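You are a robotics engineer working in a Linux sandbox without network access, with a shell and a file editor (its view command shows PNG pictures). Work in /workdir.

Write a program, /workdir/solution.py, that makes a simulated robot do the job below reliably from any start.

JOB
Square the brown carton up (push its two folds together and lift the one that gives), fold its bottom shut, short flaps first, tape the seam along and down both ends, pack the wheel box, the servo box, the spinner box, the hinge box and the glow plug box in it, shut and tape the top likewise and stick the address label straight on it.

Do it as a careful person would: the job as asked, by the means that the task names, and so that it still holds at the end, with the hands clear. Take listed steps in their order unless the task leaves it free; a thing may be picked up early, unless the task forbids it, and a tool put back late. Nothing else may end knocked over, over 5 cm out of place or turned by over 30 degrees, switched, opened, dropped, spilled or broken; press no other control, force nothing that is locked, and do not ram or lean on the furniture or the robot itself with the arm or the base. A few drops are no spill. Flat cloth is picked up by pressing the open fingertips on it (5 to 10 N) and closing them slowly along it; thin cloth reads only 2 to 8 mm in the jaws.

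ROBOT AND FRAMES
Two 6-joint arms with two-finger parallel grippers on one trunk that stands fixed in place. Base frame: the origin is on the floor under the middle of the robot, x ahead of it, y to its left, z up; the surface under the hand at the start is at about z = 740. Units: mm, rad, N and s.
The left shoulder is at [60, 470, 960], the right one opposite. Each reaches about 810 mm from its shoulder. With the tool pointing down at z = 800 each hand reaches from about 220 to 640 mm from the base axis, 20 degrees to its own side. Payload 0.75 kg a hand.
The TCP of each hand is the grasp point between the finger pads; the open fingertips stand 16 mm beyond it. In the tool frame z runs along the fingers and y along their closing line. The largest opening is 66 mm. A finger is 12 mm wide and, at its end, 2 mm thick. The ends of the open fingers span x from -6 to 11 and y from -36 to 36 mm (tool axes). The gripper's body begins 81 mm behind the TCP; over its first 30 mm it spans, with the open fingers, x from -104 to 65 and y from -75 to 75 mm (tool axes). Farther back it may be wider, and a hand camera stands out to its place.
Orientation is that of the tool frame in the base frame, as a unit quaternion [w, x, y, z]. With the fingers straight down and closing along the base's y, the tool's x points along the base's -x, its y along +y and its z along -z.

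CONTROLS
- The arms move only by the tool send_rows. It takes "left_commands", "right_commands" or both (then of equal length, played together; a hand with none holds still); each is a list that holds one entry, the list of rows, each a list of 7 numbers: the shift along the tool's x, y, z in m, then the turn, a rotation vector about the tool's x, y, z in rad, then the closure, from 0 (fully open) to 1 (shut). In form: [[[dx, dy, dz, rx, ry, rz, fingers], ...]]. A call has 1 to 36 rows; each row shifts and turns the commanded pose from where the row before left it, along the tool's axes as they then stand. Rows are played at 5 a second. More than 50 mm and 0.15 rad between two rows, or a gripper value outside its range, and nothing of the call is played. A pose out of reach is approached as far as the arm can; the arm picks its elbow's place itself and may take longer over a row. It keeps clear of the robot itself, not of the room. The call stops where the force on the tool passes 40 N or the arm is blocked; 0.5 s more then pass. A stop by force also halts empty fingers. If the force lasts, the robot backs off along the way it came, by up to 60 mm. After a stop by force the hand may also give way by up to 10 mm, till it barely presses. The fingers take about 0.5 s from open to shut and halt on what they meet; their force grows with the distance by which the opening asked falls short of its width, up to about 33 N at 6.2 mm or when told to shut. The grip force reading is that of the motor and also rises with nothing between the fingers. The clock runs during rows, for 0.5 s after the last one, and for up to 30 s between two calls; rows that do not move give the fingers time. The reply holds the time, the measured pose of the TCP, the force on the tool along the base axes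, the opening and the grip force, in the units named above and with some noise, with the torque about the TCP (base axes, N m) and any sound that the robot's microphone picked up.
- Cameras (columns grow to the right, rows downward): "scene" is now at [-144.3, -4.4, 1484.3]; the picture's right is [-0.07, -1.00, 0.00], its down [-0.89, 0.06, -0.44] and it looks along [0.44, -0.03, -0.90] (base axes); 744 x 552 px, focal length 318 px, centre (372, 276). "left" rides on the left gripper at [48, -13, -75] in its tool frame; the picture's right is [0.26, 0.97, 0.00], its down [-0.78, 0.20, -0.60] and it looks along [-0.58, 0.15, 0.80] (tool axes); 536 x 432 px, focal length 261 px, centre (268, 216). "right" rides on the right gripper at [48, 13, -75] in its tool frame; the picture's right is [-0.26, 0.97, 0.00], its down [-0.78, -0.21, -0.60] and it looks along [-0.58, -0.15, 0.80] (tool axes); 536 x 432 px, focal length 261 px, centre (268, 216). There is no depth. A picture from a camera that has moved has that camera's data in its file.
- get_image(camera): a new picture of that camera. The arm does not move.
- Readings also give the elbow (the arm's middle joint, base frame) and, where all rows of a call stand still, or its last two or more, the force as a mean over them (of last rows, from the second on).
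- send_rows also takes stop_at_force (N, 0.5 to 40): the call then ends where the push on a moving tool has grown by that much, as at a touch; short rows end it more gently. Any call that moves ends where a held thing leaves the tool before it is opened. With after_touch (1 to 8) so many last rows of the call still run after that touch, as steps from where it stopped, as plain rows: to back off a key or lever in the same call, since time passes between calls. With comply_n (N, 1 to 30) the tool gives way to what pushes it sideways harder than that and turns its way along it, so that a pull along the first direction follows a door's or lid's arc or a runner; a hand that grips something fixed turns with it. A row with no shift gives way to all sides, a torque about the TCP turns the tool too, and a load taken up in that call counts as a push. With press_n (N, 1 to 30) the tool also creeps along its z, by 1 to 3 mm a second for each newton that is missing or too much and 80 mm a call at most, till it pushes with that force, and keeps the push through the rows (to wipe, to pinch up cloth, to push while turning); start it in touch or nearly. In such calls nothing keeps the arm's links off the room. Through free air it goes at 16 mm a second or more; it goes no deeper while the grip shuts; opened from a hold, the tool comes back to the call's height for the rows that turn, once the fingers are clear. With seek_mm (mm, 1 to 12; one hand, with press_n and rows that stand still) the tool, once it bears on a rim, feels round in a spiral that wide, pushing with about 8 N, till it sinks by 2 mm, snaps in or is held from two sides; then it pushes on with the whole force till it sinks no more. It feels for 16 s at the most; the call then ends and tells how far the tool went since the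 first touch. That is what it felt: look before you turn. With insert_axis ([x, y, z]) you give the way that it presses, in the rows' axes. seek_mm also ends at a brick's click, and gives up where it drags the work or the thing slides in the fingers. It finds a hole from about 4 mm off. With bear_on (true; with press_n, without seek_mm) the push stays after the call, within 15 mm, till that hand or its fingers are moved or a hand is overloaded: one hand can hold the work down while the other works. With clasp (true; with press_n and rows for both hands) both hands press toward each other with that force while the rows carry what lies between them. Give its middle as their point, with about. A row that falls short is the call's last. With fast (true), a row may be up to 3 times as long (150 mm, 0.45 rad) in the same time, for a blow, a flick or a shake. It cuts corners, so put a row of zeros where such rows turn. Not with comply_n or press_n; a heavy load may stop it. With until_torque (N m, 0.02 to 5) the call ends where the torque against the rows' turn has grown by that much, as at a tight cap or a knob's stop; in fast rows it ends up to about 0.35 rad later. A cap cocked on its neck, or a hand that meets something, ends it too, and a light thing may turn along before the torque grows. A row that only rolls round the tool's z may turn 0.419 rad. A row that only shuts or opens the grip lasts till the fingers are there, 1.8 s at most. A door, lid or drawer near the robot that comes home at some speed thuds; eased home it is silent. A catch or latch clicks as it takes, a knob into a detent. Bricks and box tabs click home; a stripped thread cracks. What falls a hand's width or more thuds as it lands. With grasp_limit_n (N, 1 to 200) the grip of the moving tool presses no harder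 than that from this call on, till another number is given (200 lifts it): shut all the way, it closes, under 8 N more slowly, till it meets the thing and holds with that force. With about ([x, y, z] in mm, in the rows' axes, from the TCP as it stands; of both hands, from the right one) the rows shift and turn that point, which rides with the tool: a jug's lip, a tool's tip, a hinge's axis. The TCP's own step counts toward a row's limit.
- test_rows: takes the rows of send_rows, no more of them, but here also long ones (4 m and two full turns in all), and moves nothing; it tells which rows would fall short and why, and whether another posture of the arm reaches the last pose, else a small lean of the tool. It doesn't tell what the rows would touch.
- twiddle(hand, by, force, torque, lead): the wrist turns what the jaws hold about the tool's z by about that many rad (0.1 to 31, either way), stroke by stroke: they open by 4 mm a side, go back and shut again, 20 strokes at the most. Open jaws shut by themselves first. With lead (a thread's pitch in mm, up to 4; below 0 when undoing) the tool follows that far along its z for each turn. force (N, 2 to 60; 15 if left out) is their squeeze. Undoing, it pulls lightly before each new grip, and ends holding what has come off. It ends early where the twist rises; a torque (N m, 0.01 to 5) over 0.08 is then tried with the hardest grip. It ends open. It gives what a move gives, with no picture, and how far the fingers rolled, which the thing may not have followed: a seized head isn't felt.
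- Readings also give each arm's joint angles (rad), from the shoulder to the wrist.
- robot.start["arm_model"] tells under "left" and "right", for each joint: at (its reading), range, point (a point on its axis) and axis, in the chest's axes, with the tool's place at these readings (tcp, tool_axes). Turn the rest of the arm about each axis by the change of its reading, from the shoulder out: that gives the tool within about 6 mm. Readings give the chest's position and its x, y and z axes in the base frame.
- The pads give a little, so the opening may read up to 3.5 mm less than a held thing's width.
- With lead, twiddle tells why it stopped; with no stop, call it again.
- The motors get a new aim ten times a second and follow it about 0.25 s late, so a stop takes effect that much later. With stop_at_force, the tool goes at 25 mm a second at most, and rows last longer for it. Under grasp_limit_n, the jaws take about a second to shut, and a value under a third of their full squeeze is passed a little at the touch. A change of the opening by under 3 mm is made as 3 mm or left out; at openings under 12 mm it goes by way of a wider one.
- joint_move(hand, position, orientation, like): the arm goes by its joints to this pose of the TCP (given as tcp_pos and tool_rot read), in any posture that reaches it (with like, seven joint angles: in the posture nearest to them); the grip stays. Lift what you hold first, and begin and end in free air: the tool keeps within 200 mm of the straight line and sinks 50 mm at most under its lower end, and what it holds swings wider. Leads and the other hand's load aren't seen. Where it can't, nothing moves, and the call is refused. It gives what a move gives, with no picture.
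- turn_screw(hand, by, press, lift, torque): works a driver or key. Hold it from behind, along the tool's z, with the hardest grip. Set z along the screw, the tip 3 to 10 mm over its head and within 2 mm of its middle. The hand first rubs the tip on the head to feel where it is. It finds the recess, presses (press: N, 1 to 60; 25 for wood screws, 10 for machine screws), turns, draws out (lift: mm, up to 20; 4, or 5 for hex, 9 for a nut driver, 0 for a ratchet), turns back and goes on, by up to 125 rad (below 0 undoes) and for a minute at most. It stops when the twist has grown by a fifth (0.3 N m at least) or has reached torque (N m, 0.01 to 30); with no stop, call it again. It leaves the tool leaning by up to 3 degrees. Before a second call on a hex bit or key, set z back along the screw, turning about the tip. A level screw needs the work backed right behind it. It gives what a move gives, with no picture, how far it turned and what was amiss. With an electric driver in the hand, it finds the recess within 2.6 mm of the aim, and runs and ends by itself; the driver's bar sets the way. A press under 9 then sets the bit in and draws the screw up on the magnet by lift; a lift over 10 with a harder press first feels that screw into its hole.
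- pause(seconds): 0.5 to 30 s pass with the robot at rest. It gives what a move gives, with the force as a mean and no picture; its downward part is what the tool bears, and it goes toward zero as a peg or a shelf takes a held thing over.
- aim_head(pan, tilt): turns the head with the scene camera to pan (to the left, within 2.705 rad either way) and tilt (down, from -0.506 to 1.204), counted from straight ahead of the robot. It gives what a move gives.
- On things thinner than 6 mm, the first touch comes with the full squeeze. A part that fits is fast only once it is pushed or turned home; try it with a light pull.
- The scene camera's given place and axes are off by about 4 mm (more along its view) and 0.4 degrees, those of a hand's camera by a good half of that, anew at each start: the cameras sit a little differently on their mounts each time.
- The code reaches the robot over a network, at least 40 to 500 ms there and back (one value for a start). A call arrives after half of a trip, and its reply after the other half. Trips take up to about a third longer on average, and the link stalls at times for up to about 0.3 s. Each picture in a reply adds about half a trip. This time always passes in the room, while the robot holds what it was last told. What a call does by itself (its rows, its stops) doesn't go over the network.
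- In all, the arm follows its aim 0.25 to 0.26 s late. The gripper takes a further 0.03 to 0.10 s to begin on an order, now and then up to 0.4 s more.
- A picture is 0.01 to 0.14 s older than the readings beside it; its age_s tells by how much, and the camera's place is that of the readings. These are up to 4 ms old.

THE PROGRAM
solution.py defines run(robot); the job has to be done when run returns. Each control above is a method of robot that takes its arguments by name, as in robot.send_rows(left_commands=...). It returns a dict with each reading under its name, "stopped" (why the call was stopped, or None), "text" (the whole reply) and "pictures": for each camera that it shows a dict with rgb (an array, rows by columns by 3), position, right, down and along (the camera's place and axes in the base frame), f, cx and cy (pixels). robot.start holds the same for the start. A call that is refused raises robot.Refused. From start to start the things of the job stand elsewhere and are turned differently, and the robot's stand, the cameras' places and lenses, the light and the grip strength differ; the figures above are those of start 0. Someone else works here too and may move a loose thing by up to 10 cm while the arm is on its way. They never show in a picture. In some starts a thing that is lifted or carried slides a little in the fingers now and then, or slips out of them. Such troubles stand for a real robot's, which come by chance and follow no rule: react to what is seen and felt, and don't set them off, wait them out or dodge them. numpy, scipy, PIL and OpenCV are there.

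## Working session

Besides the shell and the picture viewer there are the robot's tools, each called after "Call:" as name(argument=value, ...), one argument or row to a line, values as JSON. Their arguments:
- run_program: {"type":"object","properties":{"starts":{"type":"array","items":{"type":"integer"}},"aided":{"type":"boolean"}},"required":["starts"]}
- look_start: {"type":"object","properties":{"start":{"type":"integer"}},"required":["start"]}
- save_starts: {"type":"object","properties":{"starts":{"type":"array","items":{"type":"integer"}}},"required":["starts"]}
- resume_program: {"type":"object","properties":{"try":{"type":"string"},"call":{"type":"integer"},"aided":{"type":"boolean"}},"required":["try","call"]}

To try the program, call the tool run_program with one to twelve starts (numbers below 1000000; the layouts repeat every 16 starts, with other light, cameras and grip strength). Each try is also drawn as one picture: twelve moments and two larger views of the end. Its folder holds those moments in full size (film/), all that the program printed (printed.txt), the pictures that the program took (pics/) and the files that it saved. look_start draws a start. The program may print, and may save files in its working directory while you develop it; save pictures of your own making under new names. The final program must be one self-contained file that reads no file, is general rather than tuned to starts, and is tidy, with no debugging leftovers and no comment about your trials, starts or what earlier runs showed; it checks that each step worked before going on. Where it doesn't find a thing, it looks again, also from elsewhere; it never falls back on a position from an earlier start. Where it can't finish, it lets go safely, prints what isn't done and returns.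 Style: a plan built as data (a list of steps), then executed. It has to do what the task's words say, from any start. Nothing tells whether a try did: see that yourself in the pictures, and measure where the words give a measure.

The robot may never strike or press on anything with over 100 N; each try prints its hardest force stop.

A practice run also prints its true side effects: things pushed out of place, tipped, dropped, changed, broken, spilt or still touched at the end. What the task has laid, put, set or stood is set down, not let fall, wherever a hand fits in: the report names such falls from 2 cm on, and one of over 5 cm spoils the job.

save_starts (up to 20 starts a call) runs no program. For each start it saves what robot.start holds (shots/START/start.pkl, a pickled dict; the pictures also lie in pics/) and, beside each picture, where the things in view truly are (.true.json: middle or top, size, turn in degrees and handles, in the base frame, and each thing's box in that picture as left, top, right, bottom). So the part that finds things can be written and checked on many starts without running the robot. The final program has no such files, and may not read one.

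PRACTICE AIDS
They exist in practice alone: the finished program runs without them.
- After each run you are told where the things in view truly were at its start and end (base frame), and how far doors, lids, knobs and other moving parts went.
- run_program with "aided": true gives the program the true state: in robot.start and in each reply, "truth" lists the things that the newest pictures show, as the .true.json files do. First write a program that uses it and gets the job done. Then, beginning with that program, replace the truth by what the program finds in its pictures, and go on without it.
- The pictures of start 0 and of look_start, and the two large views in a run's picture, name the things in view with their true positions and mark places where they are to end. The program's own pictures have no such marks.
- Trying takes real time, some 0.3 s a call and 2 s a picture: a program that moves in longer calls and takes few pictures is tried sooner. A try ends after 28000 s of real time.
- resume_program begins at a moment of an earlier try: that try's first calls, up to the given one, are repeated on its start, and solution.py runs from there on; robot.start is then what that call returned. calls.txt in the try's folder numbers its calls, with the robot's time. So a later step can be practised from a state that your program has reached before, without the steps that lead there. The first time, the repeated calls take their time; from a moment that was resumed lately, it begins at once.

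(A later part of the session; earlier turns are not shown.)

```bash
cd /workdir; cat src/60_tape.py src/70_boxes.py src/80_label.py; python3 tools/build.py exp=dev/x4.py; cd tools; STEPS=2,5 LIM=4 timeout 300 python3 dry.py 0 10 7 2>&1 | tail -40
```

```text
# ---------------------------------------------------------------- taping

GUN_BALLS = np.array([(-45, 0, 0, 20), (-15, 0, 0, 20), (15, 0, 0, 20), (50, 0, 0, 24), (131, 27, 0, 58),
                      (180, 0, 0, 36), (210, -18, 0, 32), (235, -30, 0, 28)], float)

# The roller's way in the carton's frame: along the seam, height, and the gun's forward lean in degrees.
# It lies inside the carton by as much as the soft arm needs to press the tape on.
TO_THE_FIRST_END = [(-160, 20, 0), (-140, 4, 0), (-134, 11, 0)]
ONTO_THE_TOP = [(-102, 66, 0), (-104, 76, 0), (-104, 76, 0), (-100, 51, 0), (-90, 51, 5), (-75, 51, 10), (-50, 51, 15)]
ALONG_THE_SEAM = [(0, 51, 20), (50, 51, 25), (90, 52, 30), (108, 54, 35), (130, 64, 45), (144, 76, 60), (141, 68, 70)]
TO_THE_SECOND_END = [(136, 45, 84), (128, 45, 84)]
CUTTING = [(112, 11, 55), (122, 11, 40), (135, 11, 32), (165, 11, 32), (190, 26, 20)]
RETURNING = [(170, 135, 20), (-160, 135, 0)]
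SKETCH = (TO_THE_FIRST_END[1:2] + ONTO_THE_TOP[::6] + ALONG_THE_SEAM[3:4] + TO_THE_SECOND_END[:1] + [(100, 18, 84)]
          + CUTTING[2:] + RETURNING)
DRIFTS = (8, 15, 0, 8)  # guesses at how far the leaning gun's weight bends the roller aside, unseen by the motors

# Where the tape has to show.
SEAM_SPOTS = grid(range(-95, 96, 19), [0], LONG_HINGE + CARD)
END_SPOTS = np.array([(LENGTH / 2 + CARD, 0, LONG_HINGE - depth) for depth in (9, 18, 27, 36)])


def gun_at(frame, along, height, lean):
    return frame @ tool_at(vec(along, 0, height), np.column_stack([-Z, -X, Y]) @ rot_z(rad(lean)), ROLLER)


def gun_ready(carton):
    """Where the gun hangs nose down beside the carton."""
    return gun_at(carton.base, -160, 215, 0)


def strip(carton, keys, drift=0):
    """The gun's poses along part of a strip. Low down it leans less, to keep the hand above the robot's stand."""
    return [gun_at(carton.frame @ pose(-drift * np.sin(rad(lean)) * Y), along, height,
                   min(lean, np.interp(carton.frame[2, 3] + height - BENCH, (40, 98, 130), (64, 76, 84))))
            for along, height, lean in keys]


def raising(cell, roll, swivel):
    """The gun's poses as it is tipped up steeply on its nose, so that it does not twist in the fingers, and then lifted.
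    A little roll and swivel at the outset lead the wrist past its limits."""
    end, yaw, nose = gun_ready(cell.carton), yaw_of(cell.gun[:3, 0]), apply(cell.gun, NOSE)
    poses = [tool_at(nose - 54 * share * heading(yaw),
                     rot_z(yaw + share * rad(swivel)) @ rot_y(share * PI / 4) @ rot_x(rad(roll) * (1 - share ** 2)), NOSE)
             for share in np.linspace(0, 1, 4)]
    yaw += rad(swivel)
    first, last, turn = apply(poses[-1], HELD_AT), apply(end, HELD_AT), (yaw_of(end[:3, 2]) - yaw) % (2 * PI)
    too_far = cell.right.outward(cell.gun) * max(0, norm((cell.gun[:3, 3] - cell.right.shoulder)[:2]) - 350)
    for share, dip, rise, drawn_in in ((0, 59, 0, 0.8), (0.1, 62, 0.5, 1), (0.3, 66, 0.9, 1), (0.45, 70, 1, 0.7),
                                       (0.6, 75, 1, 0.4), (0.8, 85, 1, 0.2), (1, 90, 1, 0)):
        axes = rot_z(yaw + share * turn) @ rot_y(rad(dip))
        first[2] = (nose + axes @ (HELD_AT - NOSE))[2]
        poses.append(tool_at(first + (last - first) * (share ** 1.5, share ** 1.5, rise) - drawn_in * too_far, axes, HELD_AT))
    return poses


def gun_grasp(tilt):
    return tool_at(HELD_AT - 16 * Z, tool_axes((np.sin(rad(tilt)), 0, -np.cos(rad(tilt))), y=-Y), 17 * Z)


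@motion('right', 50, ('gun handle', 'gun head', 'carton'), tilt=(37, 44, 30), roll=(0, 5, 9), swivel=(10, 30))
def work_with_the_gun(cell, _, tilt, roll, swivel):
    """From where the hand looks at the gun, where it grasps it, how it lifts it, and a sketch of the taping."""
    run = [gun @ gun_grasp(tilt) for gun in raising(cell, roll, swivel) + strip(cell.carton, SKETCH)]
    return [shifted(run[0], cell.gun[:3, :3] @ by) for by in ((-50, -15, 125), (-5, -roll, 60))] + run


def take_gun(cell):
    arm = cell.right

    def gun_stays():
        before = cell.gun
        cell.gun = find_gun(cell.look(arm), (before @ pose(ROLL_MIDDLE), (120, 120)))
        if cell.gun is None:
            cell.gun = before
            cell.see_gun()
        distance, angle = gap(before, cell.gun)
        return distance < 20 and angle < 0.15

    if arm.held:
        cell.put_back(arm)
    cell.see_gun()
    way = cell.approach(work_with_the_gun, gun_stays)[arm]
    cell.move({arm: way.run[1]})
    cell.settle(arm)
    cell.move({arm: way.run[2]}, speed=90, dwell=1)
    cell.pinch('handle', {arm: 22}, 5)
    home = cell.supposing(gun=cell.gun_place).weigh(
        work_with_the_gun._replace(options=choices(tilt=[way.option['tilt']], roll=(0, 5, 9), swivel=(10, 30))))[1]
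    arm.hold('tape gun', gun_grasp(way.option['tilt']), GUN_BALLS, (home[arm] if home else way).run[12:0:-1])
    cell.move({arm: way.run[3:13]}, speed=[100] * 3 + [150] * 7)
    cell.make_sure_of(arm)


def holds_gun(cell):
    """Whether the head sees the gun in the hand, sitting so that it can be worked; notes how it sits there."""
    arm = cell.right
    if not arm.held:
        return False
    view = cell.look()
    view.balls, view.doubtful = [part[:-len(GUN_BALLS)] for part in view.balls], np.zeros_like(view.doubtful)
    gun = find_held_gun(view, arm.at @ inverse(arm.grasp))
    log('   gun', gun is not None and (apply(arm.grasp @ inverse(arm.at) @ gun, ROLLER) - ROLLER, deg(turn_of(arm.grasp @ inverse(arm.at) @ gun))))
    if gun is None:
        return False
    grasp = inverse(gun) @ arm.at
    way_back = [p @ inverse(arm.grasp) @ grasp for p in arm.way_back]
    arm.grasp, arm.way_back = grasp, way_back if arm.ways(way_back) else arm.way_back
    return bool(arm.ways([gun @ grasp for gun in strip(cell.carton, SKETCH)]))


@motion('left', FULL_OPENING, tilt=(50, 42, 34), facing=(1, -1))
def hold_on_both_flaps(cell, _, tilt, facing):
    axes = tool_axes(-Z - np.tan(rad(tilt)) * X, y=facing * Y)
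    return [cell.carton.frame @ tool_at(vec(55, 0, z), axes, TIP - 8.5 * facing * X) for z in (112, 87, 26)]


@motion('left', 0, lean=(0.6, 0.9, 1.2))
def hold_beside_the_seam(cell, _, lean):
    axes = tool_axes((-lean, 1, -1), x=Y)
    return [cell.carton.frame @ tool_at(vec(30, -56, z), axes, TIP - 8.5 * X) for z in (100, 34)]


def tape_seam(cell):
    """The left hand holds the flaps shut while the gun runs up one end, along the seam and down the other end.
    The fingers let the gun twist at little more than the force that the tape needs. So on each end the roller presses
    in by small steps until the tape is heard to take, and keeps pressing further in as it rolls."""
    (left, right), sag = cell.arms, np.zeros(3)

    def roll(keys, speed=35):
        guns = strip(cell.carton, keys, DRIFTS[cell.attempt])
        cell.move({right: [shifted(gun, -sag) @ right.grasp for gun in guns]}, speed)

    def press_on(steps, height, lean):
        girth = right.width
        for along in steps:
            roll([(along, height, lean)])
            if 'rip' in cell.heard or right.width > girth + 0.7:
                break
        return along

    if cell.attempt and not holds_gun(cell):
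        take_gun(cell)
        if not holds_gun(cell):
            raise Trouble('the tape gun does not sit well in the hand')
    holding = cell.approach(hold_on_both_flaps)
    cell.settle(left)
    cell.move(legs(holding, 1), speed=50)
    cell.carton = with_flaps(cell.carton, LONG, 90)
    view = cell.look()
    log('   shut', [(deg(c.flaps[LONG]).round(), round(c.support, 2)) for c in (with_flaps(cell.carton, k, 45).fitted(view) for k in ([], [0], [2]))])
    cell.move({right: gun_ready(cell.carton) @ right.grasp})
    roll(TO_THE_FIRST_END[:1], 120)
    cell.settle(right)
    roll(TO_THE_FIRST_END[1:], 70)
    roll([(press_on(range(-112, -79, 4), 11, 0) + 10, 52, 0)] + ONTO_THE_TOP)
    cell.move({left: shifted(left.goal, vec(0, 20, 60))})
    holding = cell.choose(hold_beside_the_seam)
    cell.swing(holding, {left: 0})
    cell.move(legs(holding, 1), speed=50)
    roll(ALONG_THE_SEAM, 45)
    seam = cell.carton.frame[:3, 0]
    sag = apply(right.at @ inverse(right.grasp), ROLLER) - apply(right.goal @ inverse(right.grasp), ROLLER)
    sag -= seam * (sag @ seam)
    roll(TO_THE_SECOND_END, 20)
    roll([(press_on(range(120, 87, -4), 45, 84) - 10, 11, 84)] + CUTTING, [35] * 4 + [60] * 2)
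    cell.move(legs(holding, 0, 1))
    cell.park(left)
    sag = np.zeros(3)
    roll(RETURNING, 150)
    cell.move({right: gun_ready(cell.carton) @ right.grasp})
    cell.make_sure_of(right)


def shows_tape(view, carton, spots):
    """Whether tape shows, by its redder colour, at those of some spots on the carton that are in view."""
    on, beside = (np.mean([view.at(apply(carton.frame, spots + y * Y), view.redness) for y in offsets], 0)
                  for offsets in ((-12, -7, 7, 12), (-54, -44, 44, 54)))
    seen = view.sees(apply(carton.frame, spots))
    log('   tape', (on / beside * 100 * seen).astype(int))
    return seen.any() and (on > 1.2 * beside)[seen].all()


def is_taped(cell):
    """Whether the head sees tape all along the seam and down the end that faces it."""
    return shows_tape(carton=cell.see_carton(), view=cell.look(), spots=np.vstack([SEAM_SPOTS, END_SPOTS]))


def hidden_end_is_taped(cell):
    arm, frame = cell.right, cell.carton.frame
    spots = END_SPOTS * (-1, 1, 1)
    target, eyes = apply(frame, spots[1]), apply(frame, [(-250, 70, 130), (-230, 100, 160), (-215, 130, 200)])
    if not cell.visit({arm: [cell.camera_at(arm, eye, target, yaw_of(target - eye) + roll)
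                             for eye in eyes for roll in (0, 0.6, -0.6)]}, {arm: FULL_OPENING}):
        raise Trouble("no way is found to look at the carton's hidden end")
    return shows_tape(cell.look(arm), cell.carton, spots)


def mend_tape(cell):
    """Tapes once more, if a first look has found the hidden end bare."""
    if cell.attempt:
        tape_seam(cell)
        return_gun(cell)


def return_gun(cell):
    if not cell.right.held and not gun_is_back(cell):
        take_gun(cell)
    if cell.right.held:
        holds_gun(cell)
        cell.put_back(cell.right)
    cell.park(cell.right)


def gun_is_back(cell):
    if cell.right.held:
        return False
    cell.see_gun()
    distance, angle = gap(cell.gun_place, cell.gun)
    return distance < 35 and angle < rad(20)
# ---------------------------------------------------------------- the boxes

# Where each box goes: along the seam, and on which side of it. The tall ones stay clear of the short flaps' sweep.
SLOTS = {'wheel box': (64, 1), 'servo box': (3, 1), 'spinner box': (8, -1), 'hinge box': (-62, 1),
         'glow plug box': (-62, -1)}


def across(lie, quarter):
    return lie[1 - quarter % 2]


def greatest_roll(lie, quarter):
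    """How far the hand may lean along its closing line, with the higher finger still well down beside the box."""
    return min(rad(14), (lie[2] - 14) / (across(lie, quarter) + 10))


def box_grasp(lie, quarter=0, pitch=17, skew=0, side=0):
    """The tool's pose in a box's frame: turned by some quarters, pitched about the closing line, askew, and rolled
    to one side."""
    roll = side * greatest_roll(lie, quarter)
    height = max(lie[2] - 20, 2.5 + 8.5 * np.sin(rad(pitch)) + (across(lie, quarter) / 2 + 10) * abs(roll))
    ahead = 10 if lie[0] > 80 else (lie[2] - height) / 2 * np.tan(rad(pitch - 17))
    axes = rot_z(rad(skew)) @ rot_x(roll) @ tool_axes((-np.sin(rad(pitch)), 0, -np.cos(rad(pitch))), x=X)
    return pose(axes=rot_z(quarter * PI / 2)) @ tool_at(vec(-ahead, 0, height), axes, TIP)


@motion('left', 60, quarter=(0, 2))
def grasp_of_a_box(cell, _, name, **grasp):
    """From where the hand looks at a box, where it grasps it, and the box lifted over its neighbours."""
    frame, lie = cell.boxes[name]
    if across(lie, grasp['quarter']) + 0.45 * abs(grasp.get('skew', 0)) > 59:
        return []
    at = frame @ box_grasp(lie, **grasp)
    return [shifted(at, -85 * at[:3, 2]), shifted(at, -40 * at[:3, 2]), at, shifted(at, 50 * Z)]


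@motion('left', 60, quarter=(0, 2, 1, 3), pitch=(17, 30, 40, 48), skew=(0, 16, -16, 28, -28), side=(0, 1, -1))
def carrying_aside(cell, arm, name, spot, quarter, pitch, skew, side):
    lie = cell.boxes[name][1]
    run = grasp_of_a_box.make(cell, arm, name, quarter=quarter, pitch=pitch, skew=skew, side=side)
    down = spot @ shifted(box_grasp(lie, quarter, pitch), abs(side) * 2 * Z)
    return run and run + [shifted(down, 50 * Z), down, shifted(down, -70 * down[:3, 2])]


def over_the_slot(carton, name):
    along, side = SLOTS[name]
    return carton.base @ pose((0.3 * along, 15, 222), tool_axes(-Z, x=-side * Y))


@motion('left', 50, ('carton', 'bench'))
def lowering_into_the_carton(cell, _, name, lie):
    """Near the carton's ends the box goes down aslant, so that the hand passes the short flaps."""
    along, side = SLOTS[name]
    base, lean = cell.carton.base, np.sign(along) * rad(15) * (abs(along) > 30)
    slot = base @ pose((along, side * (21 if lie[0] > 80 else 35), 7 if lean else 5), rot_z(-side * PI / 2))
    slot = turned(slot, -lean * base[:3, 1], apply(base, (along - np.sign(along) * lie[1] / 2, 0, 7)))
    down = slot @ box_grasp(lie)
    up = Z - np.tan(lean) * base[:3, 0]
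    return [over_the_slot(cell.carton, name), shifted(down, 85 * up), shifted(down, 40 * up), down]


def at_box(cell, action, name):
    """A motion as it applies to one box."""
    return action._replace(width=cell.boxes[name][1][1] + 16, touched=(name,))


def can_be_taken(cell, name, frame, options=grasp_of_a_box.options):
    """Whether a box that lies there can be taken beside the open carton, with reach to spare: as packing needs it,
    or by other grasps."""
    packing = Carton('upright', cell.packing_place, flaps=rad([-50, 0, -50, 0]))
    supposed = cell.supposing(boxes={**cell.boxes, name: (frame, cell.boxes[name][1])},
                              carton=cell.carton if cell.carton.stance == 'upright' else packing)
    cost, ways = supposed.weigh(at_box(cell, grasp_of_a_box, name)._replace(options=options), name=name)
    return cost < 13 and bool(cell.left.ways([shifted(p, 16 * cell.left.outward(p)) for p in ways[cell.left].run]))


def pick_box(cell, action, name):
    """Grasps a box in the best way of a motion that begins with its grasp. Returns that way."""
    arm = cell.left

    def box_stays():
        before, lie = cell.boxes[name]
        found = cell.box_in(cell.look(arm), name, (before, (130, 130)))
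        if found and np.array_equal(found[1], lie):
            cell.boxes[name] = found
        else:
            cell.see_box(name)
        frame, now = cell.boxes[name]
        turn = wrap(plan_of(frame)[2] - plan_of(before)[2], PI)
        cell.boxes[name] = on_bench(*frame[:2, 3], plan_of(before)[2] + turn), now
        return norm(frame[:2, 3] - before[:2, 3]) < 14 and abs(turn) < 0.2 and np.array_equal(now, lie)

    way = cell.approach(at_box(cell, action, name), box_stays, name=name)[arm]
    width = across(cell.boxes[name][1], way.option['quarter'])
    cell.move({arm: way.run[1]}, widths={arm: width + 20 + abs(way.option.get('skew', 0)) / 4})
    cell.settle(arm)
    frame, lie = cell.boxes[name]
    found = cell.box_in(cell.look(arm), name, (frame, (130, 130)))
    log('   close', found and found[0][:2, 3] - frame[:2, 3])
    if found and gap(found[0], frame)[0] > 14:
        cell.move({arm: way.run[0]})
        raise Trouble(f'the {name} no longer lies under the fingers')
    cell.move({arm: way.run[2]}, speed=60, dwell=1)
    cell.pinch(name, {arm: width - 2}, 5)
    arm.hold(name, inverse(frame) @ way.run[2], [(0, 0, lie[2] / 2, norm(lie[:2]) / 2)],
             [shifted(way.run[3], 70 * Z - 20 * arm.outward(frame)), way.run[3], way.run[2], way.run[0]])
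    return way


def set_down(cell):
    """Opens the left hand's fingers a little. Returns whether its box was still between them."""
    arm = cell.left
    held = arm.width > arm.girth - 6
    cell.grip({arm: arm.girth + 9})
    arm.hold(None)
    return held


def room_needed(cell, carton):
    """Balls (centres, radii) that cover where the carton will stand, and where the left hand goes to square it up."""
    taping, packing = on_bench(*cell.taping_place), on_bench(*cell.packing_place)
    centres = np.vstack([apply(taping, [(0, 0, 20)]), apply(packing, grid((-55, 0, 55), (-20, 20), 20))])
    radii = vec(160, *[105] * 6)
    if carton.stance == 'lying':
        track = cell.supposing(boxes={}, carton=carton).choose(push_on_the_folds)[cell.left].track
        hand, sizes = cell.left.balls(track, 0)
        edge = apply(carton.base, grid(np.linspace(-110, 110, 9), [(LENGTH + WIDTH) / 2 - 15], 10))
        centres, radii = np.vstack([centres, edge, *hand]), np.r_[radii, [28] * 9, np.tile(sizes + 8, len(hand))]
    return centres, radii


def keeps_out(lie, frame, room):
    return (box_distance(*block(lie * (-0.5, -0.5, 0), lie * (0.5, 0.5, 1), frame), room[0]) > room[1]).all()


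def may_stay(cell, name, room):
    frame, lie = cell.boxes[name]
    return keeps_out(lie, frame, room) and can_be_taken(cell, name, frame, carrying_aside.options)


def free_spots(cell, name, room, count=5):
    """The nearest frames to which a box can be moved; if none is left from which it can be packed, then others."""
    (frame, lie), shoulder = cell.boxes[name], cell.left.shoulder
    places = apply(cell.mat, grid(np.arange(FRONT_EDGE + 45, 160, 22), np.arange(LEFT_EDGE - 45, 200, -22), 10))
    reach = norm((places - shoulder)[:, :2], axis=1)
    gaps = np.min([box_distance(*box, places) for box in cell.obstacles('bench', name).values()], axis=0)
    usable = (reach > 230) & (reach < 600) & (gaps > lie[1] / 2 + 30) & (gaps > lie[0] / 2 + 12)
    effort = norm(places - frame[:3, 3], axis=1) + 3 * np.maximum(0, lie[0] / 2 + 40 - gaps) + 5 * np.maximum(0, reach - 530)
    turn = plan_of(frame)[2] - yaw_of(frame[:3, 3] - shoulder)
    free = [on_bench(*place[:2], turn + yaw_of(place - shoulder)) for place in places[usable][effort[usable].argsort()]]
    free, spots = [spot for spot in free if keeps_out(lie, shifted(spot, -12 * Y), room)], []
    for action in (grasp_of_a_box, carrying_aside):
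        for spot in free:
            if (len(spots) < count and all(gap(spot, other)[0] > 40 for other in spots)
                    and can_be_taken(cell, name, shifted(spot, -12 * Y), action.options)):
                spots.append(spot)
        if spots:
            break
    return spots


def move_aside(cell, name, room):
    arm = cell.left
    way = pick_box(cell, carrying_aside._replace(shared=choices(spot=free_spots(cell, name, room))), name)
    cell.move({arm: way.run[3]}, speed=100)
    cell.make_sure_of(arm)
    cell.swing({arm: way._replace(track=way.track[4 * DENSITY:])}, speed=150)
    cell.move({arm: way.run[5]}, speed=60, dwell=1)
    if arm.at[2, 3] > arm.goal[2, 3] + 15:
        raise Mishap(f'something lies where the {name} was to go')
    held = set_down(cell)
    cell.move({arm: way.run[6]})
    if not held:
        raise Trouble(f'the {name} has slipped out of the fingers')
    cell.boxes[name] = way.option['spot'], cell.boxes[name][1]


def make_room(cell):
    """Moves aside the boxes that are in the way of the carton or would be out of reach behind it, and the flat carton
    if a hand has no room beside it."""
    nudge = needed_nudge(cell)
    room = room_needed(cell, nudged(cell.carton, **nudge) if nudge else cell.carton)
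    for name in sorted(cell.boxes, key=lambda name: cell.boxes[name][0][1, 3]):
        if not may_stay(cell, name, room):
            move_aside(cell, name, room)
    if nudge:
        nudge_carton(cell, nudge)


def has_room(cell):
    cell.park()
    view = cell.look()
    for name in cell.boxes:
        cell.see_box(name, view)
    if needed_nudge(cell):
        return False
    centres, radii = room_needed(cell, cell.carton)
    return all(may_stay(cell, name, (centres, radii - 8)) for name in cell.boxes)


def pack(cell, name):
    arm = cell.left
    cell.park(cell.right)
    if not arm.held:
        if not can_be_taken(cell, name, cell.boxes[name][0]):
            move_aside(cell, name, room_needed(cell, cell.carton))
        pick_box(cell, grasp_of_a_box, name)
        cell.move({arm: arm.way_back[1::-1]})
        cell.make_sure_of(arm)
    cell.see_carton()
    way = cell.approach(lowering_into_the_carton, name=name, lie=cell.boxes[name][1])[arm]
    cell.make_sure_of(arm)
    cell.move({arm: way.run[1:]}, speed=[150, 120, 50], dwell=1)
    if set_down(cell):
        del cell.boxes[name]
    cell.move({arm: way.run[2::-1]})


def is_packed(cell, name):
    """Whether the fingers have set the box down in the carton, or the hand's camera sees it there.
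    If not, it is found again on the bench."""
    arm = cell.left
    if name in cell.boxes and not arm.held:
        looking = cell.visit({arm: [over_the_slot(cell.carton, name)]}, {arm: FULL_OPENING})
        if looking and lies_inside(cell.look(arm), name, cell.carton):
            del cell.boxes[name]
        else:
            cell.see_box(name)
    return name not in cell.boxes
# ---------------------------------------------------------------- the label

PINCHED_AT = vec(-40, 0, 0)  # in the label's frame
# The fingertips' way from there, ahead and up. The label droops, so the hand draws back as it lays it down.
PEELING = [(-42, 12), (0, 3), (-12, 6), (-25, 30), (-25, 110)]
LAYING = [(16, 80), (16, 52), (9, 40), (4, 25), (0, 8)]
LEAVING = [(0, 12), (-32, 13), (-70, 40), (-70, 90)]
DABS = (47, 28, 9, -9, -28, -47)


def label_place(carton, side):
    """Where the label goes: on one long flap, along the seam."""
    return carton.frame @ pose((0, 34 * side, LONG_HINGE + CARD))


def label_route(frame, grasp, keys):
    return [frame @ shifted(grasp, (ahead, 0, up)) for ahead, up in keys]


def label_grasp(facing, tilt, swerve, **_):
    return tool_at(PINCHED_AT, rot_y(rad(tilt)) @ tool_axes(heading(rad(swerve)), y=facing * Z), TIP)


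@motion('right', 24, ('label', 'carton'), side=(1, -1), facing=(1, -1), tilt=(20, 28, 36), swerve=(0, -15, 15, 30))
def work_with_the_label(cell, _, **option):
    """The hand pinches the label's free end, peels it off its feeder, lays it on the carton and draws away."""
    peeling = label_route(cell.label, label_grasp(**option), PEELING)
    laying = label_route(label_place(cell.carton, option['side']), label_grasp(**option), LAYING + LEAVING)
    return peeling + [blend(peeling[-1], laying[0], k / 4) for k in (1, 2, 3)] + laying


def take_label(cell):
    arm = cell.right

    def label_stays():
        before, seen = cell.label, find_label(cell.look(), (cell.label, (110, 110)))
        cell.label = before if seen is None else seen
        return gap(before, cell.label)[0] < 12

    cell.park()
    cell.see_carton()
    cell.see_label()
    way = cell.approach(work_with_the_label, label_stays)[arm]
    cell.settle(arm)
    cell.move({arm: way.run[1]}, speed=60, dwell=1)
    cell.grip({arm: 0})
    cell.move({arm: way.run[2:9]}, speed=[30, 50, 100] + [150] * 4)
    arm.hold('label', label_grasp(**way.option), np.c_[grid((-30, 0, 30), (-20, 20), -20), [20] * 6], way.run[4::-1])


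def drooping(x, y, yaw, *bends):
    """The white part of a label that hangs from the fingers as three stiff strips, having slid in them a little."""
    frame, strips = pose(PINCHED_AT, rot_y(bends[0])) @ pose((x, y, 0), rot_z(yaw)) @ pose(-17 * X), []
    for length, bend in zip((38, 38, 23.5), (0, *bends[1:])):
        frame = frame @ pose(axes=rot_y(bend))
        strips.append(apply(frame, cuboid((0, -38, 0), (length, 38, 0))))
        frame = frame @ pose(38 * X)
    return np.array(strips)


def holds_label(cell):
    """Whether the head sees the label in the fingers; notes how it sits there."""
    arm = cell.right
    if not arm.held:
        return False
    view, frame, tilt = cell.look(), arm.at @ inverse(arm.grasp), np.arccos(abs(arm.grasp[2, 1]))
    (x, y, yaw, *_), support = fit([(view, whitish(view))], lambda values: apply(frame, drooping(*values)),
                                   (0, 0, 0, tilt, 0.25, 0.1), (5, 8, 0.15, 0.02, 0.1, 0.1), (12, 8, 4, 3))
    log('   held', x, y, deg(yaw), support)
    if support < 0.4:
        arm.hold(None)
        return False
    arm.grasp = turned(shifted(arm.grasp, (-x, -y, 0)), -yaw * Z, PINCHED_AT)
    return True


@motion('right', 0, side=(1, -1))
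def laying_of_the_label(cell, arm, side):
    return label_route(label_place(cell.carton, side), arm.grasp, LAYING + LEAVING)


@motion('left', 44, ('carton', 'other arm'), tilt=(42, 34, 50), facing=(1, -1))
def pressing_on(cell, _, side, tilt, facing):
    """Dabs all along the label; rubbing would drag the carton."""
    axes = tool_axes(-Z - np.tan(rad(tilt)) * X, y=facing * Y)
    keys = [(95, 80), (60, 35)] + [(x, z) for x in DABS for z in (14, -11, -11, -11, 14)] + [(-40, 70)]
    return [label_place(cell.carton, side) @ tool_at(vec(x, 0, z), axes, TIP - 8.5 * facing * X) for x, z in keys]


def stick_label(cell):
    """The right hand lays the label down and lets go once the left one presses on it."""
    left, right = cell.arms
    if not right.held:
        raise Trouble('no hand holds the label')
    laying = cell.approach(laying_of_the_label)[right]
    pressing = cell.choose(pressing_on, side=laying.option['side'])
    cell.swing(pressing, {left: pressing_on.width})
    cell.settle(right)
    cell.move({right: laying.run[1:len(LAYING)]}, speed=40)
    cell.move(legs(pressing, 1, 15), speed=70)
    cell.move({right: laying.run[len(LAYING):]}, speed=[20, 30, 100, 100], widths={right: 8})
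    right.hold(None)
    cell.label_on_top = label_place(cell.carton, laying.option['side'])
    cell.move(legs(pressing, 15), speed=70)


def label_is_on(cell):
    """Whether the label lies flat, straight and wholly on the carton's top."""
    if cell.label_on_top is None:
        return False
    cell.park()
    top, view = cell.see_carton().frame @ pose((LONG_HINGE + CARD) * Z), cell.look()
    (x, y, yaw), support = fit([(view, whitish(view))], lambda p: apply(top @ pose((*p[:2], 0), rot_z(p[2])), LABEL_WHITE),
                               plan_of(inverse(top) @ cell.label_on_top), (15, 15, 0.1), (12, 8, 4, 3))
    log('   on', x, y, deg(yaw), support)
    return support > 0.7 and abs(yaw) < rad(6) and abs(x) < LENGTH / 2 - LABEL_HALF[0] and abs(y) < 44
##### 0 mat (365, -185) gun [ 312.  -686.     0.2]
2    way push_on_the_folds l {facing: 1, skew: -15, offset: 0} cost 6.7 slack 0.41 q5 0.54 q3 1.47 {}
2    close [0. 0.]
2    close [0. 0.]
2    way carrying_aside l {quarter: 0, pitch: 17, skew: -16, side: -1, spot: ([328., 365.,  -3.]), name: wheel box} cost 6.8 slack 0.57 q5 0.37 q3 1.67 {}
2    close [0. 0.]
3    way push_on_the_folds l {facing: 1, skew: -15, offset: 0} cost 6.6 slack 0.41 q5 0.54 q3 1.47 {}
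3    joint_move left
3    touch -7.999999999999659
3    touch -6.0
3    excess -5.684341886080802e-14
4    way lift_by_the_flap r {tilt: 25, lag: 10, swerve: 10, facing: -1, dragging: 62} cost 10.4 slack 0.64 q5 0.39 q3 0.87 {}
   sim 126s cpu 10s
##### 10 mat (515, -135) gun [ 473. -575.   -0.]
2    way push_on_the_folds l {facing: -1, skew: 0, offset: -34} cost 5.4 slack 0.30 q5 0.66 q3 1.20 {}
2    way push_on_the_folds r {facing: 1, skew: -15, offset: -34} cost 10.5 slack 0.52 q5 0.73 q3 1.83 {label: -2}
2    close [0. 0.]
2    way carrying_aside l {quarter: 0, pitch: 17, skew: 0, side: 0, spot: ([390., 349.,   2.]), name: wheel box} cost 5.0 slack 0.62 q5 0.23 q3 1.78 {}
2    close [0. 0.]
2    close [0. 0.]
3    way push_on_the_folds l {facing: 1, skew: 0, offset: -34} cost 5.3 slack 0.31 q5 0.65 q3 1.22 {}
3    way push_on_the_folds r {facing: 1, skew: -15, offset: -34} cost 10.5 slack 0.52 q5 0.73 q3 1.83 {label: -2}
3    joint_move left
3    joint_move right
3    touch -7.999999999999886
3    touch -5.999999999999773
3    excess 0.0
4    way lift_by_the_flap r {tilt: 15, lag: 17, swerve: 20, facing: -1, dragging: 40} cost 12.2 slack 0.17 q5 0.37 q3 0.44 {}
   sim 123s cpu 8s
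##### 7 mat (415, -35) gun [ 362.  -493.     0.1]
2    way push_on_the_folds l {facing: 1, skew: 0, offset: -18} cost 5.4 slack 0.47 q5 0.54 q3 1.59 {}
3    way push_on_the_folds l {facing: 1, skew: 0, offset: -18} cost 5.4 slack 0.47 q5 0.54 q3 1.59 {}
3    joint_move left
3    joint_move right
3    touch -8.000000000000114
3    touch -6.0
3    excess -5.684341886080802e-14
4    way lift_by_the_flap r {tilt: 15, lag: 17, swerve: 30, facing: -1, dragging: 40} cost 9.9 slack 0.33 q5 0.45 q3 0.89 {}
   sim 75s cpu 6s
```

```bash
cd /workdir; cat tools/build.py; cat dev/harness.py; cat dev/x4.py; cat tools/over; cat tools/sq2
```

```text
# build.py [last=N] [exp=dev/x.py] [runs/X/state_NN.pkl] -> solution.py = src + harness (+ experiment, + embedded state)
# build.py final -> solution.py = src/*.py
import os,json,sys,glob,base64,zlib,ast,pickletools
s='\n\n'.join(open(f).read() for f in sorted(glob.glob('/workdir/src/*.py')))
A=sys.argv[1:]; opt=dict(a.split('=') for a in A if '=' in a); st=[a for a in A if a.endswith('.pkl')]
if 'final' not in A:
    s+=open('/workdir/dev/harness.py').read()+(open(opt['exp']).read() if 'exp' in opt else '')+'\nLAST=%s\n'%opt.get('last',99)
    blobs=[]
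    for f in st:   # several states: the one whose camera matches robot.start is used
        raw=open(f,'rb').read(); d=os.path.dirname(f); n=next(a for o,a,p in pickletools.genops(raw) if o.name.startswith('BININT'))
        key={c:json.load(open(g[0]))['f'] for c in('scene','left','right') for g in [glob.glob(f'/workdir/runs/*_{d.split("_")[-1]}/pics/000_{c}.json')] if g}
        blobs.append((key,base64.b64encode(zlib.compress(raw)).decode())); print(os.path.basename(d),'call',n)
    s+='STATE=%r\n'%blobs
ast.parse(s); open(opt.get('out','/workdir/solution.py'),'w').write(s)

# ================= development harness =================
import pickle, builtins, base64, traceback, zlib, time, sys, types
np.set_printoptions(precision=1, suppress=True, linewidth=200)
def log(*a):
    with open('out.txt','a') as f: builtins.print(*a,file=f)
def register():
    m=sys.modules.setdefault('sol',types.ModuleType('sol'))
    for k,v in list(globals().items()):
        if isinstance(v,type) and v.__module__ in('<run_path>','__main__','sol'): v.__module__='sol'; setattr(m,k,v)
class Spy:
    def __init__(s,robot): s.r=robot; s.start=robot.start; s.Refused=robot.Refused; s.n=0; s.truth={}; s.k=0; s.t=0; s.step=''; s.last=robot.start
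    def __getattr__(s,name):
        f=getattr(s.r,name)
        def g(**kw):
            r=f(**kw)
            if name!='test_rows': s.n+=1
            if 't' in r: s.t=r['t']; s.last=r
            if name=='get_image': s.truth={t['name']:t for t in r.get('truth',[])}; s.pic=r['pictures'][kw['camera']]
            extra=[l for l in r['text'].split('\n') if not l.startswith(('t:','left_','right_','left joints','right joints','chest','head','stops so','taken'))]
            if extra and name!='test_rows': log('     TEXT',s.n,[e[:200] for e in extra])
            return r
        return g
VERB=[1]
_play=Body.play
def _p(self,tracks,widths=None):
    goals={a:a.true(t[-1]) for a,t in tracks.items()}
    try: _play(self,tracks,widths)
    finally:
      if VERB[0]: log(f'    m {self.robot.n:3d} {self.robot.t:4.0f}s',*[f"{a.side[0]}{g[:3,3].round().astype(int)} e{a.at[:3,3]-g[:3,3]} {deg(gap(a.at,g)[1]):.1f} F{vec(*self.robot.last[a.side+'_ft_force']).round().astype(int)} w{a.width} g{self.robot.last[a.side+'_grasp_force']:.0f}" for a,g in goals.items()])
Body.play=_p
_choose=Body.choose
def _c(self,action,**details):
    ways=_choose(self,action,**details); width,obstacles,make=action.width,self.obstacles(*action.touched),action.make
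    for a,w in ways.items():
        g=self.gaps(a,w.track,width,obstacles,ways[self.other(a)].track if len(ways)>1 else [self.other(a).aim])
        log('   way',make.__name__,a.side[0],{k:(plan_of(v).round() if np.ndim(v)==2 else v) for k,v in w.option.items()},'cost %.1f'%w.cost,'slack %.2f q5 %.2f q3 %.2f'%(a.slack(w.track),np.abs(w.track[:,4]).min(),w.track[:,2].min()),{k:round(v) for k,v in g.items() if v<12 and k!='bench'})
    return ways
Body.choose=_c
def truth_line(T):
    s=' '.join(''.join(w[0] for w in n.split()[2:])+'='+str(int(t['now'])) for n,t in sorted(T.items()) if 'now' in t and 'brown' in n)
    for n in('brown carton','brown carton inside'):
        if n in T: s+=f" {n[-3:]}{T[n].get('centre') or T[n].get('top')} {T[n]['yaw']} {T[n].get('tilt')}"
    return s
_look=Cell.look
def _l(self,arm=None):
    v=_look(self,arm); r=self.robot; r.k+=1; p=r.pic; cam=arm.side if arm else 'scene'
    if hasattr(r,'r') and r.step!='survey the bench' or not arm:
        f=f'v{r.k:03d}{cam[0]}'; cv2.imwrite(f+'.png',p['rgb'][:,:,::-1],[cv2.IMWRITE_PNG_COMPRESSION,1])
        pickle.dump(dict(pose=v.pose,f=p['f'],cx=p['cx'],cy=p['cy'],balls=v.balls,screens=v.screens,grey=self.greys.get(cam),truth=r.truth,step=r.step,call=r.n,mat=self.mat,at=[a.at for a in self.arms],grasp=[a.grasp for a in self.arms],
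            carton=self.carton and (self.carton.stance,self.carton.plan,self.carton.corner,self.carton.flaps)),open(f+'.pkl','wb'))
        log('    look',f,r.n,truth_line(r.truth) if not arm else '')
    return v
Cell.look=_l
_see=Cell.see_carton
def _s(self,*o):
    c=_see(self,*o); log('   carton',c.stance,c.plan[:2].round(),'az %.0f corner %.0f'%(deg(c.plan[2]),deg(c.corner)),deg(c.flaps).round(),'sup %.2f'%c.support); return c
Cell.see_carton=_s
_init=Trouble.__init__
def _t(self,*a): log('  TROUBLE',*a); _init(self,*a)
Trouble.__init__=_t
def save(cell,name,number=0):
    r=cell.robot; cell.robot=None; register()
    d=cell.doubtful; cell.doubtful=None if d is None else d.astype('u1')
    pickle.dump((r.n,number,r.k,cell),open(f'state_{name}.pkl','wb')); cell.robot=r; cell.doubtful=d
def begin(robot):
    if not STATE: return Cell(robot),0
    register(); S=robot.start; states=[pickle.loads(zlib.decompress(base64.b64decode(e[1]))) for e in STATE]
    def off(i):
        if 'right_tcp_pos' in S: return sum(norm(a.read_pose[:3,3]-S[a.side+'_tcp_pos']) for a in states[i][3].arms)
        return sum(abs(STATE[i][0].get(c,0)-p['f']) for c,p in (S.get('pictures') or {}).items())
    robot.n,number,robot.k,cell=states[min(range(len(states)),key=off)]; cell.robot=robot
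    if cell.doubtful is not None: cell.doubtful=np.float32(cell.doubtful)
    for k,v in dict(trail=[],attempt=0,label_on_top=None,gun_place=cell.gun).items(): cell.__dict__.setdefault(k,v)
    for a in cell.arms:
        if not hasattr(a,'grasp'): a.hold(None)
        a.__dict__.setdefault('force',np.zeros(3))
    return cell,number
def steps(cell,first,last=99):
    for number,step in list(enumerate(PLAN))[first:last]:
        r=cell.robot; r.step=step.name; log(f'== {number} {step.name} (call {r.n}, {r.t:.0f}s, cpu {time.process_time():.0f})')
        def check(*a,step=step):
            ok=step.check(*a)
            if not ok: log('  CHECK FAILED',step.name)
            return ok
        amiss=carry_out(cell,step._replace(check=check))
        if amiss: log('GAVE UP',step.name,amiss); let_go(cell)
        if amiss and step.needed: return False
        save(cell,f'{number+1:02d}',number+1)
    log('END',cell.robot.n,'%.0fs'%cell.robot.t); return True
def experiment(cell,number): steps(cell,number,LAST)
def run(robot):
    try: experiment(*begin(Spy(robot)))
    except Exception: log(traceback.format_exc())
_cal=calibrate
def calibrate(*a):
    r=_cal(*a); log('   agreeing',r[2],'head',r[1]['scene'][:3],deg(r[1]['scene'][3:])); return r
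def peek(cell,arm,eye,target):
    eye,target=apply(cell.carton.frame,eye),apply(cell.carton.frame,target); az=yaw_of(target-eye)
    try:
        if cell.visit({arm:[cell.camera_at(arm,eye,target,az+r) for r in(0,PI,.5,-.5,2.5,-2.5,1.5,-1.5)]},{arm:66}): cell.look(arm)
        else: log('no peek',eye)
        cell.park(arm)
    except Trouble: pass
def experiment(cell,number):
    if not steps(cell,number,LAST) or LAST<99: return
    peek(cell,cell.left,(290,-20,110),(110,0,10)); peek(cell,cell.right,(-260,70,130),(-110,0,10))
#!/bin/bash
# over RUN : failure overview
for d in /workdir/runs/$(printf %03d $1)_start*; do echo "## $(basename $d)"; awk '/^==/{h=$2" "$3" "$4" "$5; next} /TROUBLE|CHECK FAILED|GAVE UP|Traceback|Error|^END|   gun |   held|   on |   tape/{print "  ["h"]" $0}' $d/out.txt | sed 's/array//g; s/  */ /g' | grep -v "${V:-XXXX}" | cut -c1-${W:-170}; done
#!/usr/bin/env python3
# squaring: right tip height above its touch level through the pushes; outcome
import sys,glob,re
for run in sys.argv[1:]:
  for d in sorted(glob.glob(f'/workdir/runs/{int(run):03d}_start*')):
    try: t=open(d+'/out.txt').read()
    except Exception: continue
    for m in re.finditer(r'(    m [^\n]*\n)   touch[^\n]*\n   touch[^\n]*\n((?:    m [^\n]*\n)+)   excess (\S+)',t):
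        P=lambda l:[list(map(float,re.findall(r'-?\d+\.?\d*',h))) for h in re.split(r' r\[',l.split('l[')[1])]
        a=P(m[1]); M=[P(l) for l in m[2].strip('\n').split('\n') if ' l[' in l and ' r[' in l]
        z=lambda m,j:m[j][2]+m[j][5]
        print(d.split('/')[-1].ljust(13),'RF%2d'%a[1][9],'R',' '.join('%4.1f'%(z(b,1)-z(a,1)) for b in M[:-1]).ljust(36),'| L %.1f'%(z(M[-2],0)-z(a,0)),'| push L%d R%d'%(M[-2][0][8],M[-2][1][8]),'excess %.0f'%float(m[3]))
```

```bash
cd /workdir; python3 tools/build.py last=5
```

```text
(no output)
```

Call:
run_program(
  starts=[112,113,115,116,117,118,119,121,122,124,126,127],
  aided=true,
)

```text
start 112: the program ran to its end; ended at 269 s after 141 calls; force stops 0; side effects: sc carton front bottom is still touched; picture: runs/110_start112/film.png
truly, at the start (base frame, mm): brown carton middle [302.0, -146.0, 742.0], turned -88.0 degrees; wheel box middle [402.0, 163.0, 753.0], turned -169.0 degrees; brown carton inside top [258.0, -148.0, 818.0], turned -88.0 degrees; servo box middle [503.0, 120.0, 755.0], turned 91.0 degrees; spinner box middle [289.0, 248.0, 760.0], turned 21.0 degrees; hinge box middle [450.0, 313.0, 750.0], turned 109.0 degrees; glow plug box middle [306.0, 113.0, 751.0], turned -99.0 degrees; address label middle [481.0, -459.0, 815.0], turned -98.0 degrees; brown carton back top flap middle [396.0, -293.0, 751.0], turned to 0.0 degrees (shut 90.0, open 0.0); brown carton front top flap middle [391.0, -143.0, 742.0], turned to 0.0 degrees (shut 90.0, open 0.0); brown carton back wall middle [307.0, -296.0, 751.0], turned to 178.0 degrees (shut 90.0, open 0.0); carton leaflet middle [577.0, -165.0, 885.0], turned -90.0 degrees; brown carton left top flap middle [386.0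, -109.0, 748.0], turned to 0.0 degrees (shut 90.0, open 0.0); brown carton left wall middle [301.0, -111.0, 748.0], turned to 2.0 degrees (shut 90.0, open 0.0); brown carton back bottom flap middle [218.0, -299.0, 751.0], turned to 0.0 degrees (shut 90.0, open 0.0); brown carton left bottom flap middle [216.0, -114.0, 748.0], turned to 0.0 degrees (shut 90.0, open 0.0)
truly, at the end (base frame, mm): brown carton middle [308.0, -166.0, 802.0], turned -61.0 degrees; wheel box middle [327.0, 365.0, 753.0], turned -149.0 degrees; servo box middle [395.0, 257.0, 755.0], turned 96.0 degrees; spinner box middle [289.0, 248.0, 760.0], turned 21.0 degrees; hinge box middle [450.0, 313.0, 750.0], turned 109.0 degrees; glow plug box middle [503.0, 236.0, 751.0], turned -68.0 degrees; address label middle [481.0, -459.0, 815.0], turned -98.0 degrees; brown carton back bottom flap middle [301.0, -334.0, 874.0], turned to -12.7 degrees (shut 90.0, open 0.0); brown carton back wall middle [376.0, -287.0, 867.0], turned to 122.4 degrees (shut 90.0, open 0.0); brown carton back top flap middle [453.0, -243.0, 867.0], turned to -0.0 degrees (shut 90.0, open 0.0); brown carton left bottom flap middle [222.0, -186.0, 897.0], turned to -1.0 degrees (shut 90.0, open 0.0); brown carton right bottom flap middle [313.0, -348.0, 772.0], turned to 0.1 degrees (shut 90.0, open 0.0); brown carton left wall middle [296.0, -145.0, 896.0], turned to 57.6 degrees (shut 90.0, open 0.0); brown carton right wall middle [387.0, -307.0, 772.0], turned to 57.6 degrees (shut 90.0, open 0.0); label feeder middle [507.0, -462.0, 777.0], turned -98.0 degrees; brown carton front bottom flap middle [231.0, -209.0, 802.0], turned to 1.1 degrees (shut 90.0, open 0.0)
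truly, parts that move: brown carton back top flap turns from 90 (shut) to 0 (open) degrees: 0 at the start, -2.3 to 0 on the way, -0 at the end; brown carton front top flap turns from 90 (shut) to 0 (open) degrees: 0 at the start, 0 to 1.6 on the way, 1.2 at the end; brown carton back wall turns from 90 (shut) to 0 (open) degrees: 178 at the start, 45 to 178 on the way, 122.4 at the end; brown carton left top flap turns from 90 (shut) to 0 (open) degrees: 0 at the start, 0 to 5.5 on the way, 0.6 at the end; brown carton left wall turns from 90 (shut) to 0 (open) degrees: 2 at the start, 2 to 135 on the way, 57.6 at the end; brown carton back bottom flap turns from 90 (shut) to 0 (open) degrees: 0 at the start, -15.7 to 0 on the way, -12.7 at the end; brown carton left bottom flap turns from 90 (shut) to 0 (open) degrees: 0 at the start, -1.1 to 0.1 on the way, -1 at the end; brown carton front bottom flap turns from 90 (shut) to 0 (open) degrees: 0 at the start, 0 to 3.9 on the way, 1.1 at the end

start 113: the program ran to its end; ended at 169 s after 73 calls; force stops 0; side effects: none; picture: runs/110_start113/film.png
truly, at the start (base frame, mm): brown carton middle [390.0, -51.0, 742.0], turned -84.0 degrees; wheel box middle [320.0, 283.0, 753.0], turned -15.0 degrees; brown carton inside top [345.0, -56.0, 818.0], turned -84.0 degrees; servo box middle [311.0, 160.0, 755.0], turned -8.0 degrees; spinner box middle [396.0, 377.0, 760.0], turned -131.0 degrees; hinge box middle [572.0, 258.0, 750.0], turned -97.0 degrees; glow plug box middle [588.0, 356.0, 751.0], turned 1.0 degrees; address label middle [580.0, -358.0, 815.0], turned -95.0 degrees; brown carton back bottom flap middle [318.0, -210.0, 751.0], turned to 0.0 degrees (shut 90.0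, open 0.0); brown carton front bottom flap middle [301.0, -61.0, 742.0], turned to 0.0 degrees (shut 90.0, open 0.0); brown carton left bottom flap middle [301.0, -25.0, 748.0], turned to 0.0 degrees (shut 90.0, open 0.0); brown carton back wall middle [406.0, -200.0, 751.0], turned to 178.0 degrees (shut 90.0, open 0.0); brown carton left wall middle [386.0, -16.0, 748.0], turned to 2.0 degrees (shut 90.0, open 0.0); brown carton left top flap middle [470.0, -7.0, 748.0], turned to 0.0 degrees (shut 90.0, open 0.0); brown carton back top flap middle [494.0, -190.0, 751.0], turned to 0.0 degrees (shut 90.0, open 0.0); brown carton front top flap middle [478.0, -41.0, 742.0], turned to 0.0 degrees (shut 90.0, open 0.0)
truly, at the end (base frame, mm): brown carton middle [316.0, -149.0, 866.0], turned -40.0 degrees; wheel box middle [320.0, 283.0, 753.0], turned -15.0 degrees; brown carton inside top [365.0, -90.0, 911.0], turned -40.0 degrees; servo box middle [442.0, 198.0, 755.0], turned 10.0 degrees; spinner box middle [396.0, 377.0, 760.0], turned -131.0 degrees; hinge box middle [572.0, 258.0, 750.0], turned -97.0 degrees; glow plug box middle [588.0, 356.0, 751.0], turned 1.0 degrees; address label middle [580.0, -358.0, 815.0], turned -95.0 degrees; brown carton back bottom flap middle [430.0, -47.0, 955.0], turned to 0.5 degrees (shut 90.0, open 0.0); brown carton right bottom flap middle [459.0, -170.0, 951.0], turned to -0.0 degrees (shut 90.0, open 0.0); brown carton left top flap middle [287.0, -26.0, 782.0], turned to 0.0 degrees (shut 90.0, open 0.0); brown carton back top flap middle [430.0, -47.0, 778.0], turned to -0.0 degrees (shut 90.0, open 0.0); brown carton left wall middle [287.0, -26.0, 866.0], turned to 81.2 degrees (shut 90.0, open 0.0); brown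 carton back wall middle [430.0, -47.0, 866.0], turned to 98.8 degrees (shut 90.0, open 0.0); brown carton front bottom flap middle [316.0, -149.0, 955.0], turned to 0.1 degrees (shut 90.0, open 0.0); brown carton left bottom flap middle [287.0, -26.0, 951.0], turned to 0.0 degrees (shut 90.0, open 0.0)
truly, parts that move: brown carton back bottom flap turns from 90 (shut) to 0 (open) degrees: 0 at the start, -10.4 to 13.7 on the way, 0.5 at the end; brown carton front bottom flap turns from 90 (shut) to 0 (open) degrees: 0 at the start, 0 to 0.1 on the way, 0.1 at the end; brown carton left bottom flap turns from 90 (shut) to 0 (open) degrees: 0 at the start, 0 to 0 on the way, 0 at the end; brown carton back wall turns from 90 (shut) to 0 (open) degrees: 178 at the start, 46.7 to 178 on the way, 98.8 at the end; brown carton left wall turns from 90 (shut) to 0 (open) degrees: 2 at the start, 2 to 133.3 on the way, 81.2 at the end; brown carton left top flap turns from 90 (shut) to 0 (open) degrees: 0 at the start, 0 to 0 on the way, 0 at the end; brown carton back top flap turns from 90 (shut) to 0 (open) degrees: 0 at the start, 0 to 0 on the way, -0 at the end; brown carton front top flap turns from 90 (shut) to 0 (open) degrees: 0 at the start, 0 to 0 on the way, 0 at the end

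start 115: the program ran to its end; ended at 166 s after 77 calls; force stops 0; side effects: none; picture: runs/110_start115/film.png
truly, at the start (base frame, mm): brown carton middle [470.0, 40.0, 742.0], turned -90.0 degrees; wheel box middle [616.0, 362.0, 753.0], turned 79.0 degrees; brown carton inside top [425.0, 40.0, 818.0], turned -90.0 degrees; servo box middle [493.0, 215.0, 755.0], turned 139.0 degrees; spinner box middle [625.0, 265.0, 760.0], turned 112.0 degrees; hinge box middle [492.0, 381.0, 750.0], turned 158.0 degrees; glow plug box middle [406.0, 411.0, 751.0], turned 104.0 degrees; address label middle [605.0, -325.0, 815.0], turned -90.0 degrees; brown carton back bottom flap middle [381.0, -110.0, 751.0], turned to 0.0 degrees (shut 90.0, open 0.0); brown carton front bottom flap middle [381.0, 40.0, 742.0], turned to 0.0 degrees (shut 90.0, open 0.0); brown carton left bottom flap middle [385.0, 75.0, 748.0], turned to 0.0 degrees (shut 90.0, open 0.0); brown carton back wall middle [470.0, -110.0, 751.0], turned to 178.0 degrees (shut 90.0, open 0.0); brown carton left wall middle [470.0, 75.0, 748.0], turned to 2.0 degrees (shut 90.0, open 0.0); brown carton back top flap middle [559.0, -110.0, 751.0], turned to 0.0 degrees (shut 90.0, open 0.0); brown carton front top flap middle [559.0, 40.0, 742.0], turned to 0.0 degrees (shut 90.0, open 0.0); brown carton left top flap middle [555.0, 75.0, 748.0], turned to 0.0 degrees (shut 90.0, open 0.0)
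truly, at the end (base frame, mm): brown carton middle [323.0, -151.0, 866.0], turned -37.0 degrees; wheel box middle [616.0, 362.0, 753.0], turned 79.0 degrees; brown carton inside top [369.0, -89.0, 911.0], turned -37.0 degrees; servo box middle [514.0, 254.0, 755.0], turned 145.0 degrees; spinner box middle [625.0, 265.0, 760.0], turned 112.0 degrees; hinge box middle [492.0, 381.0, 750.0], turned 158.0 degrees; glow plug box middle [406.0, 411.0, 751.0], turned 104.0 degrees; address label middle [605.0, -325.0, 815.0], turned -90.0 degrees; brown carton back bottom flap middle [423.0, -34.0, 955.0], turned to 0.3 degrees (shut 90.0, open 0.0); brown carton right bottom flap middle [463.0, -159.0, 951.0], turned to -0.0 degrees (shut 90.0, open 0.0); brown carton back top flap middle [423.0, -35.0, 778.0], turned to 1.4 degrees (shut 90.0, open 0.0); brown carton back wall middle [424.0, -34.0, 866.0], turned to 94.5 degrees (shut 90.0, open 0.0); brown carton front bottom flap middle [323.0, -150.0, 955.0], turned to 0.3 degrees (shut 90.0, open 0.0); brown carton left bottom flap middle [284.0, -26.0, 951.0], turned to 0.0 degrees (shut 90.0, open 0.0); brown carton right wall middle [463.0, -159.0, 866.0], turned to 85.5 degrees (shut 90.0, open 0.0); brown carton left top flap middle [284.0, -26.0, 782.0], turned to 0.0 degrees (shut 90.0, open 0.0)
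truly, parts that move: brown carton back bottom flap turns from 90 (shut) to 0 (open) degrees: 0 at the start, -3.9 to 12.6 on the way, 0.3 at the end; brown carton front bottom flap turns from 90 (shut) to 0 (open) degrees: 0 at the start, 0 to 0.3 on the way, 0.3 at the end; brown carton left bottom flap turns from 90 (shut) to 0 (open) degrees: 0 at the start, 0 to 0 on the way, 0 at the end; brown carton back wall turns from 90 (shut) to 0 (open) degrees: 178 at the start, 45.1 to 178 on the way, 94.5 at the end; brown carton left wall turns from 90 (shut) to 0 (open) degrees: 2 at the start, 2 to 134.9 on the way, 85.5 at the end; brown carton back top flap turns from 90 (shut) to 0 (open) degrees: 0 at the start, 0 to 1.7 on the way, 1.4 at the end; brown carton front top flap turns from 90 (shut) to 0 (open) degrees: 0 at the start, 0 to 0 on the way, 0 at the end; brown carton left top flap turns from 90 (shut) to 0 (open) degrees: 0 at the start, 0 to 0 on the way, 0 at the end

start 116: the program ran to its end; ended at 195 s after 96 calls; force stops 0; side effects: none; picture: runs/110_start116/film.png
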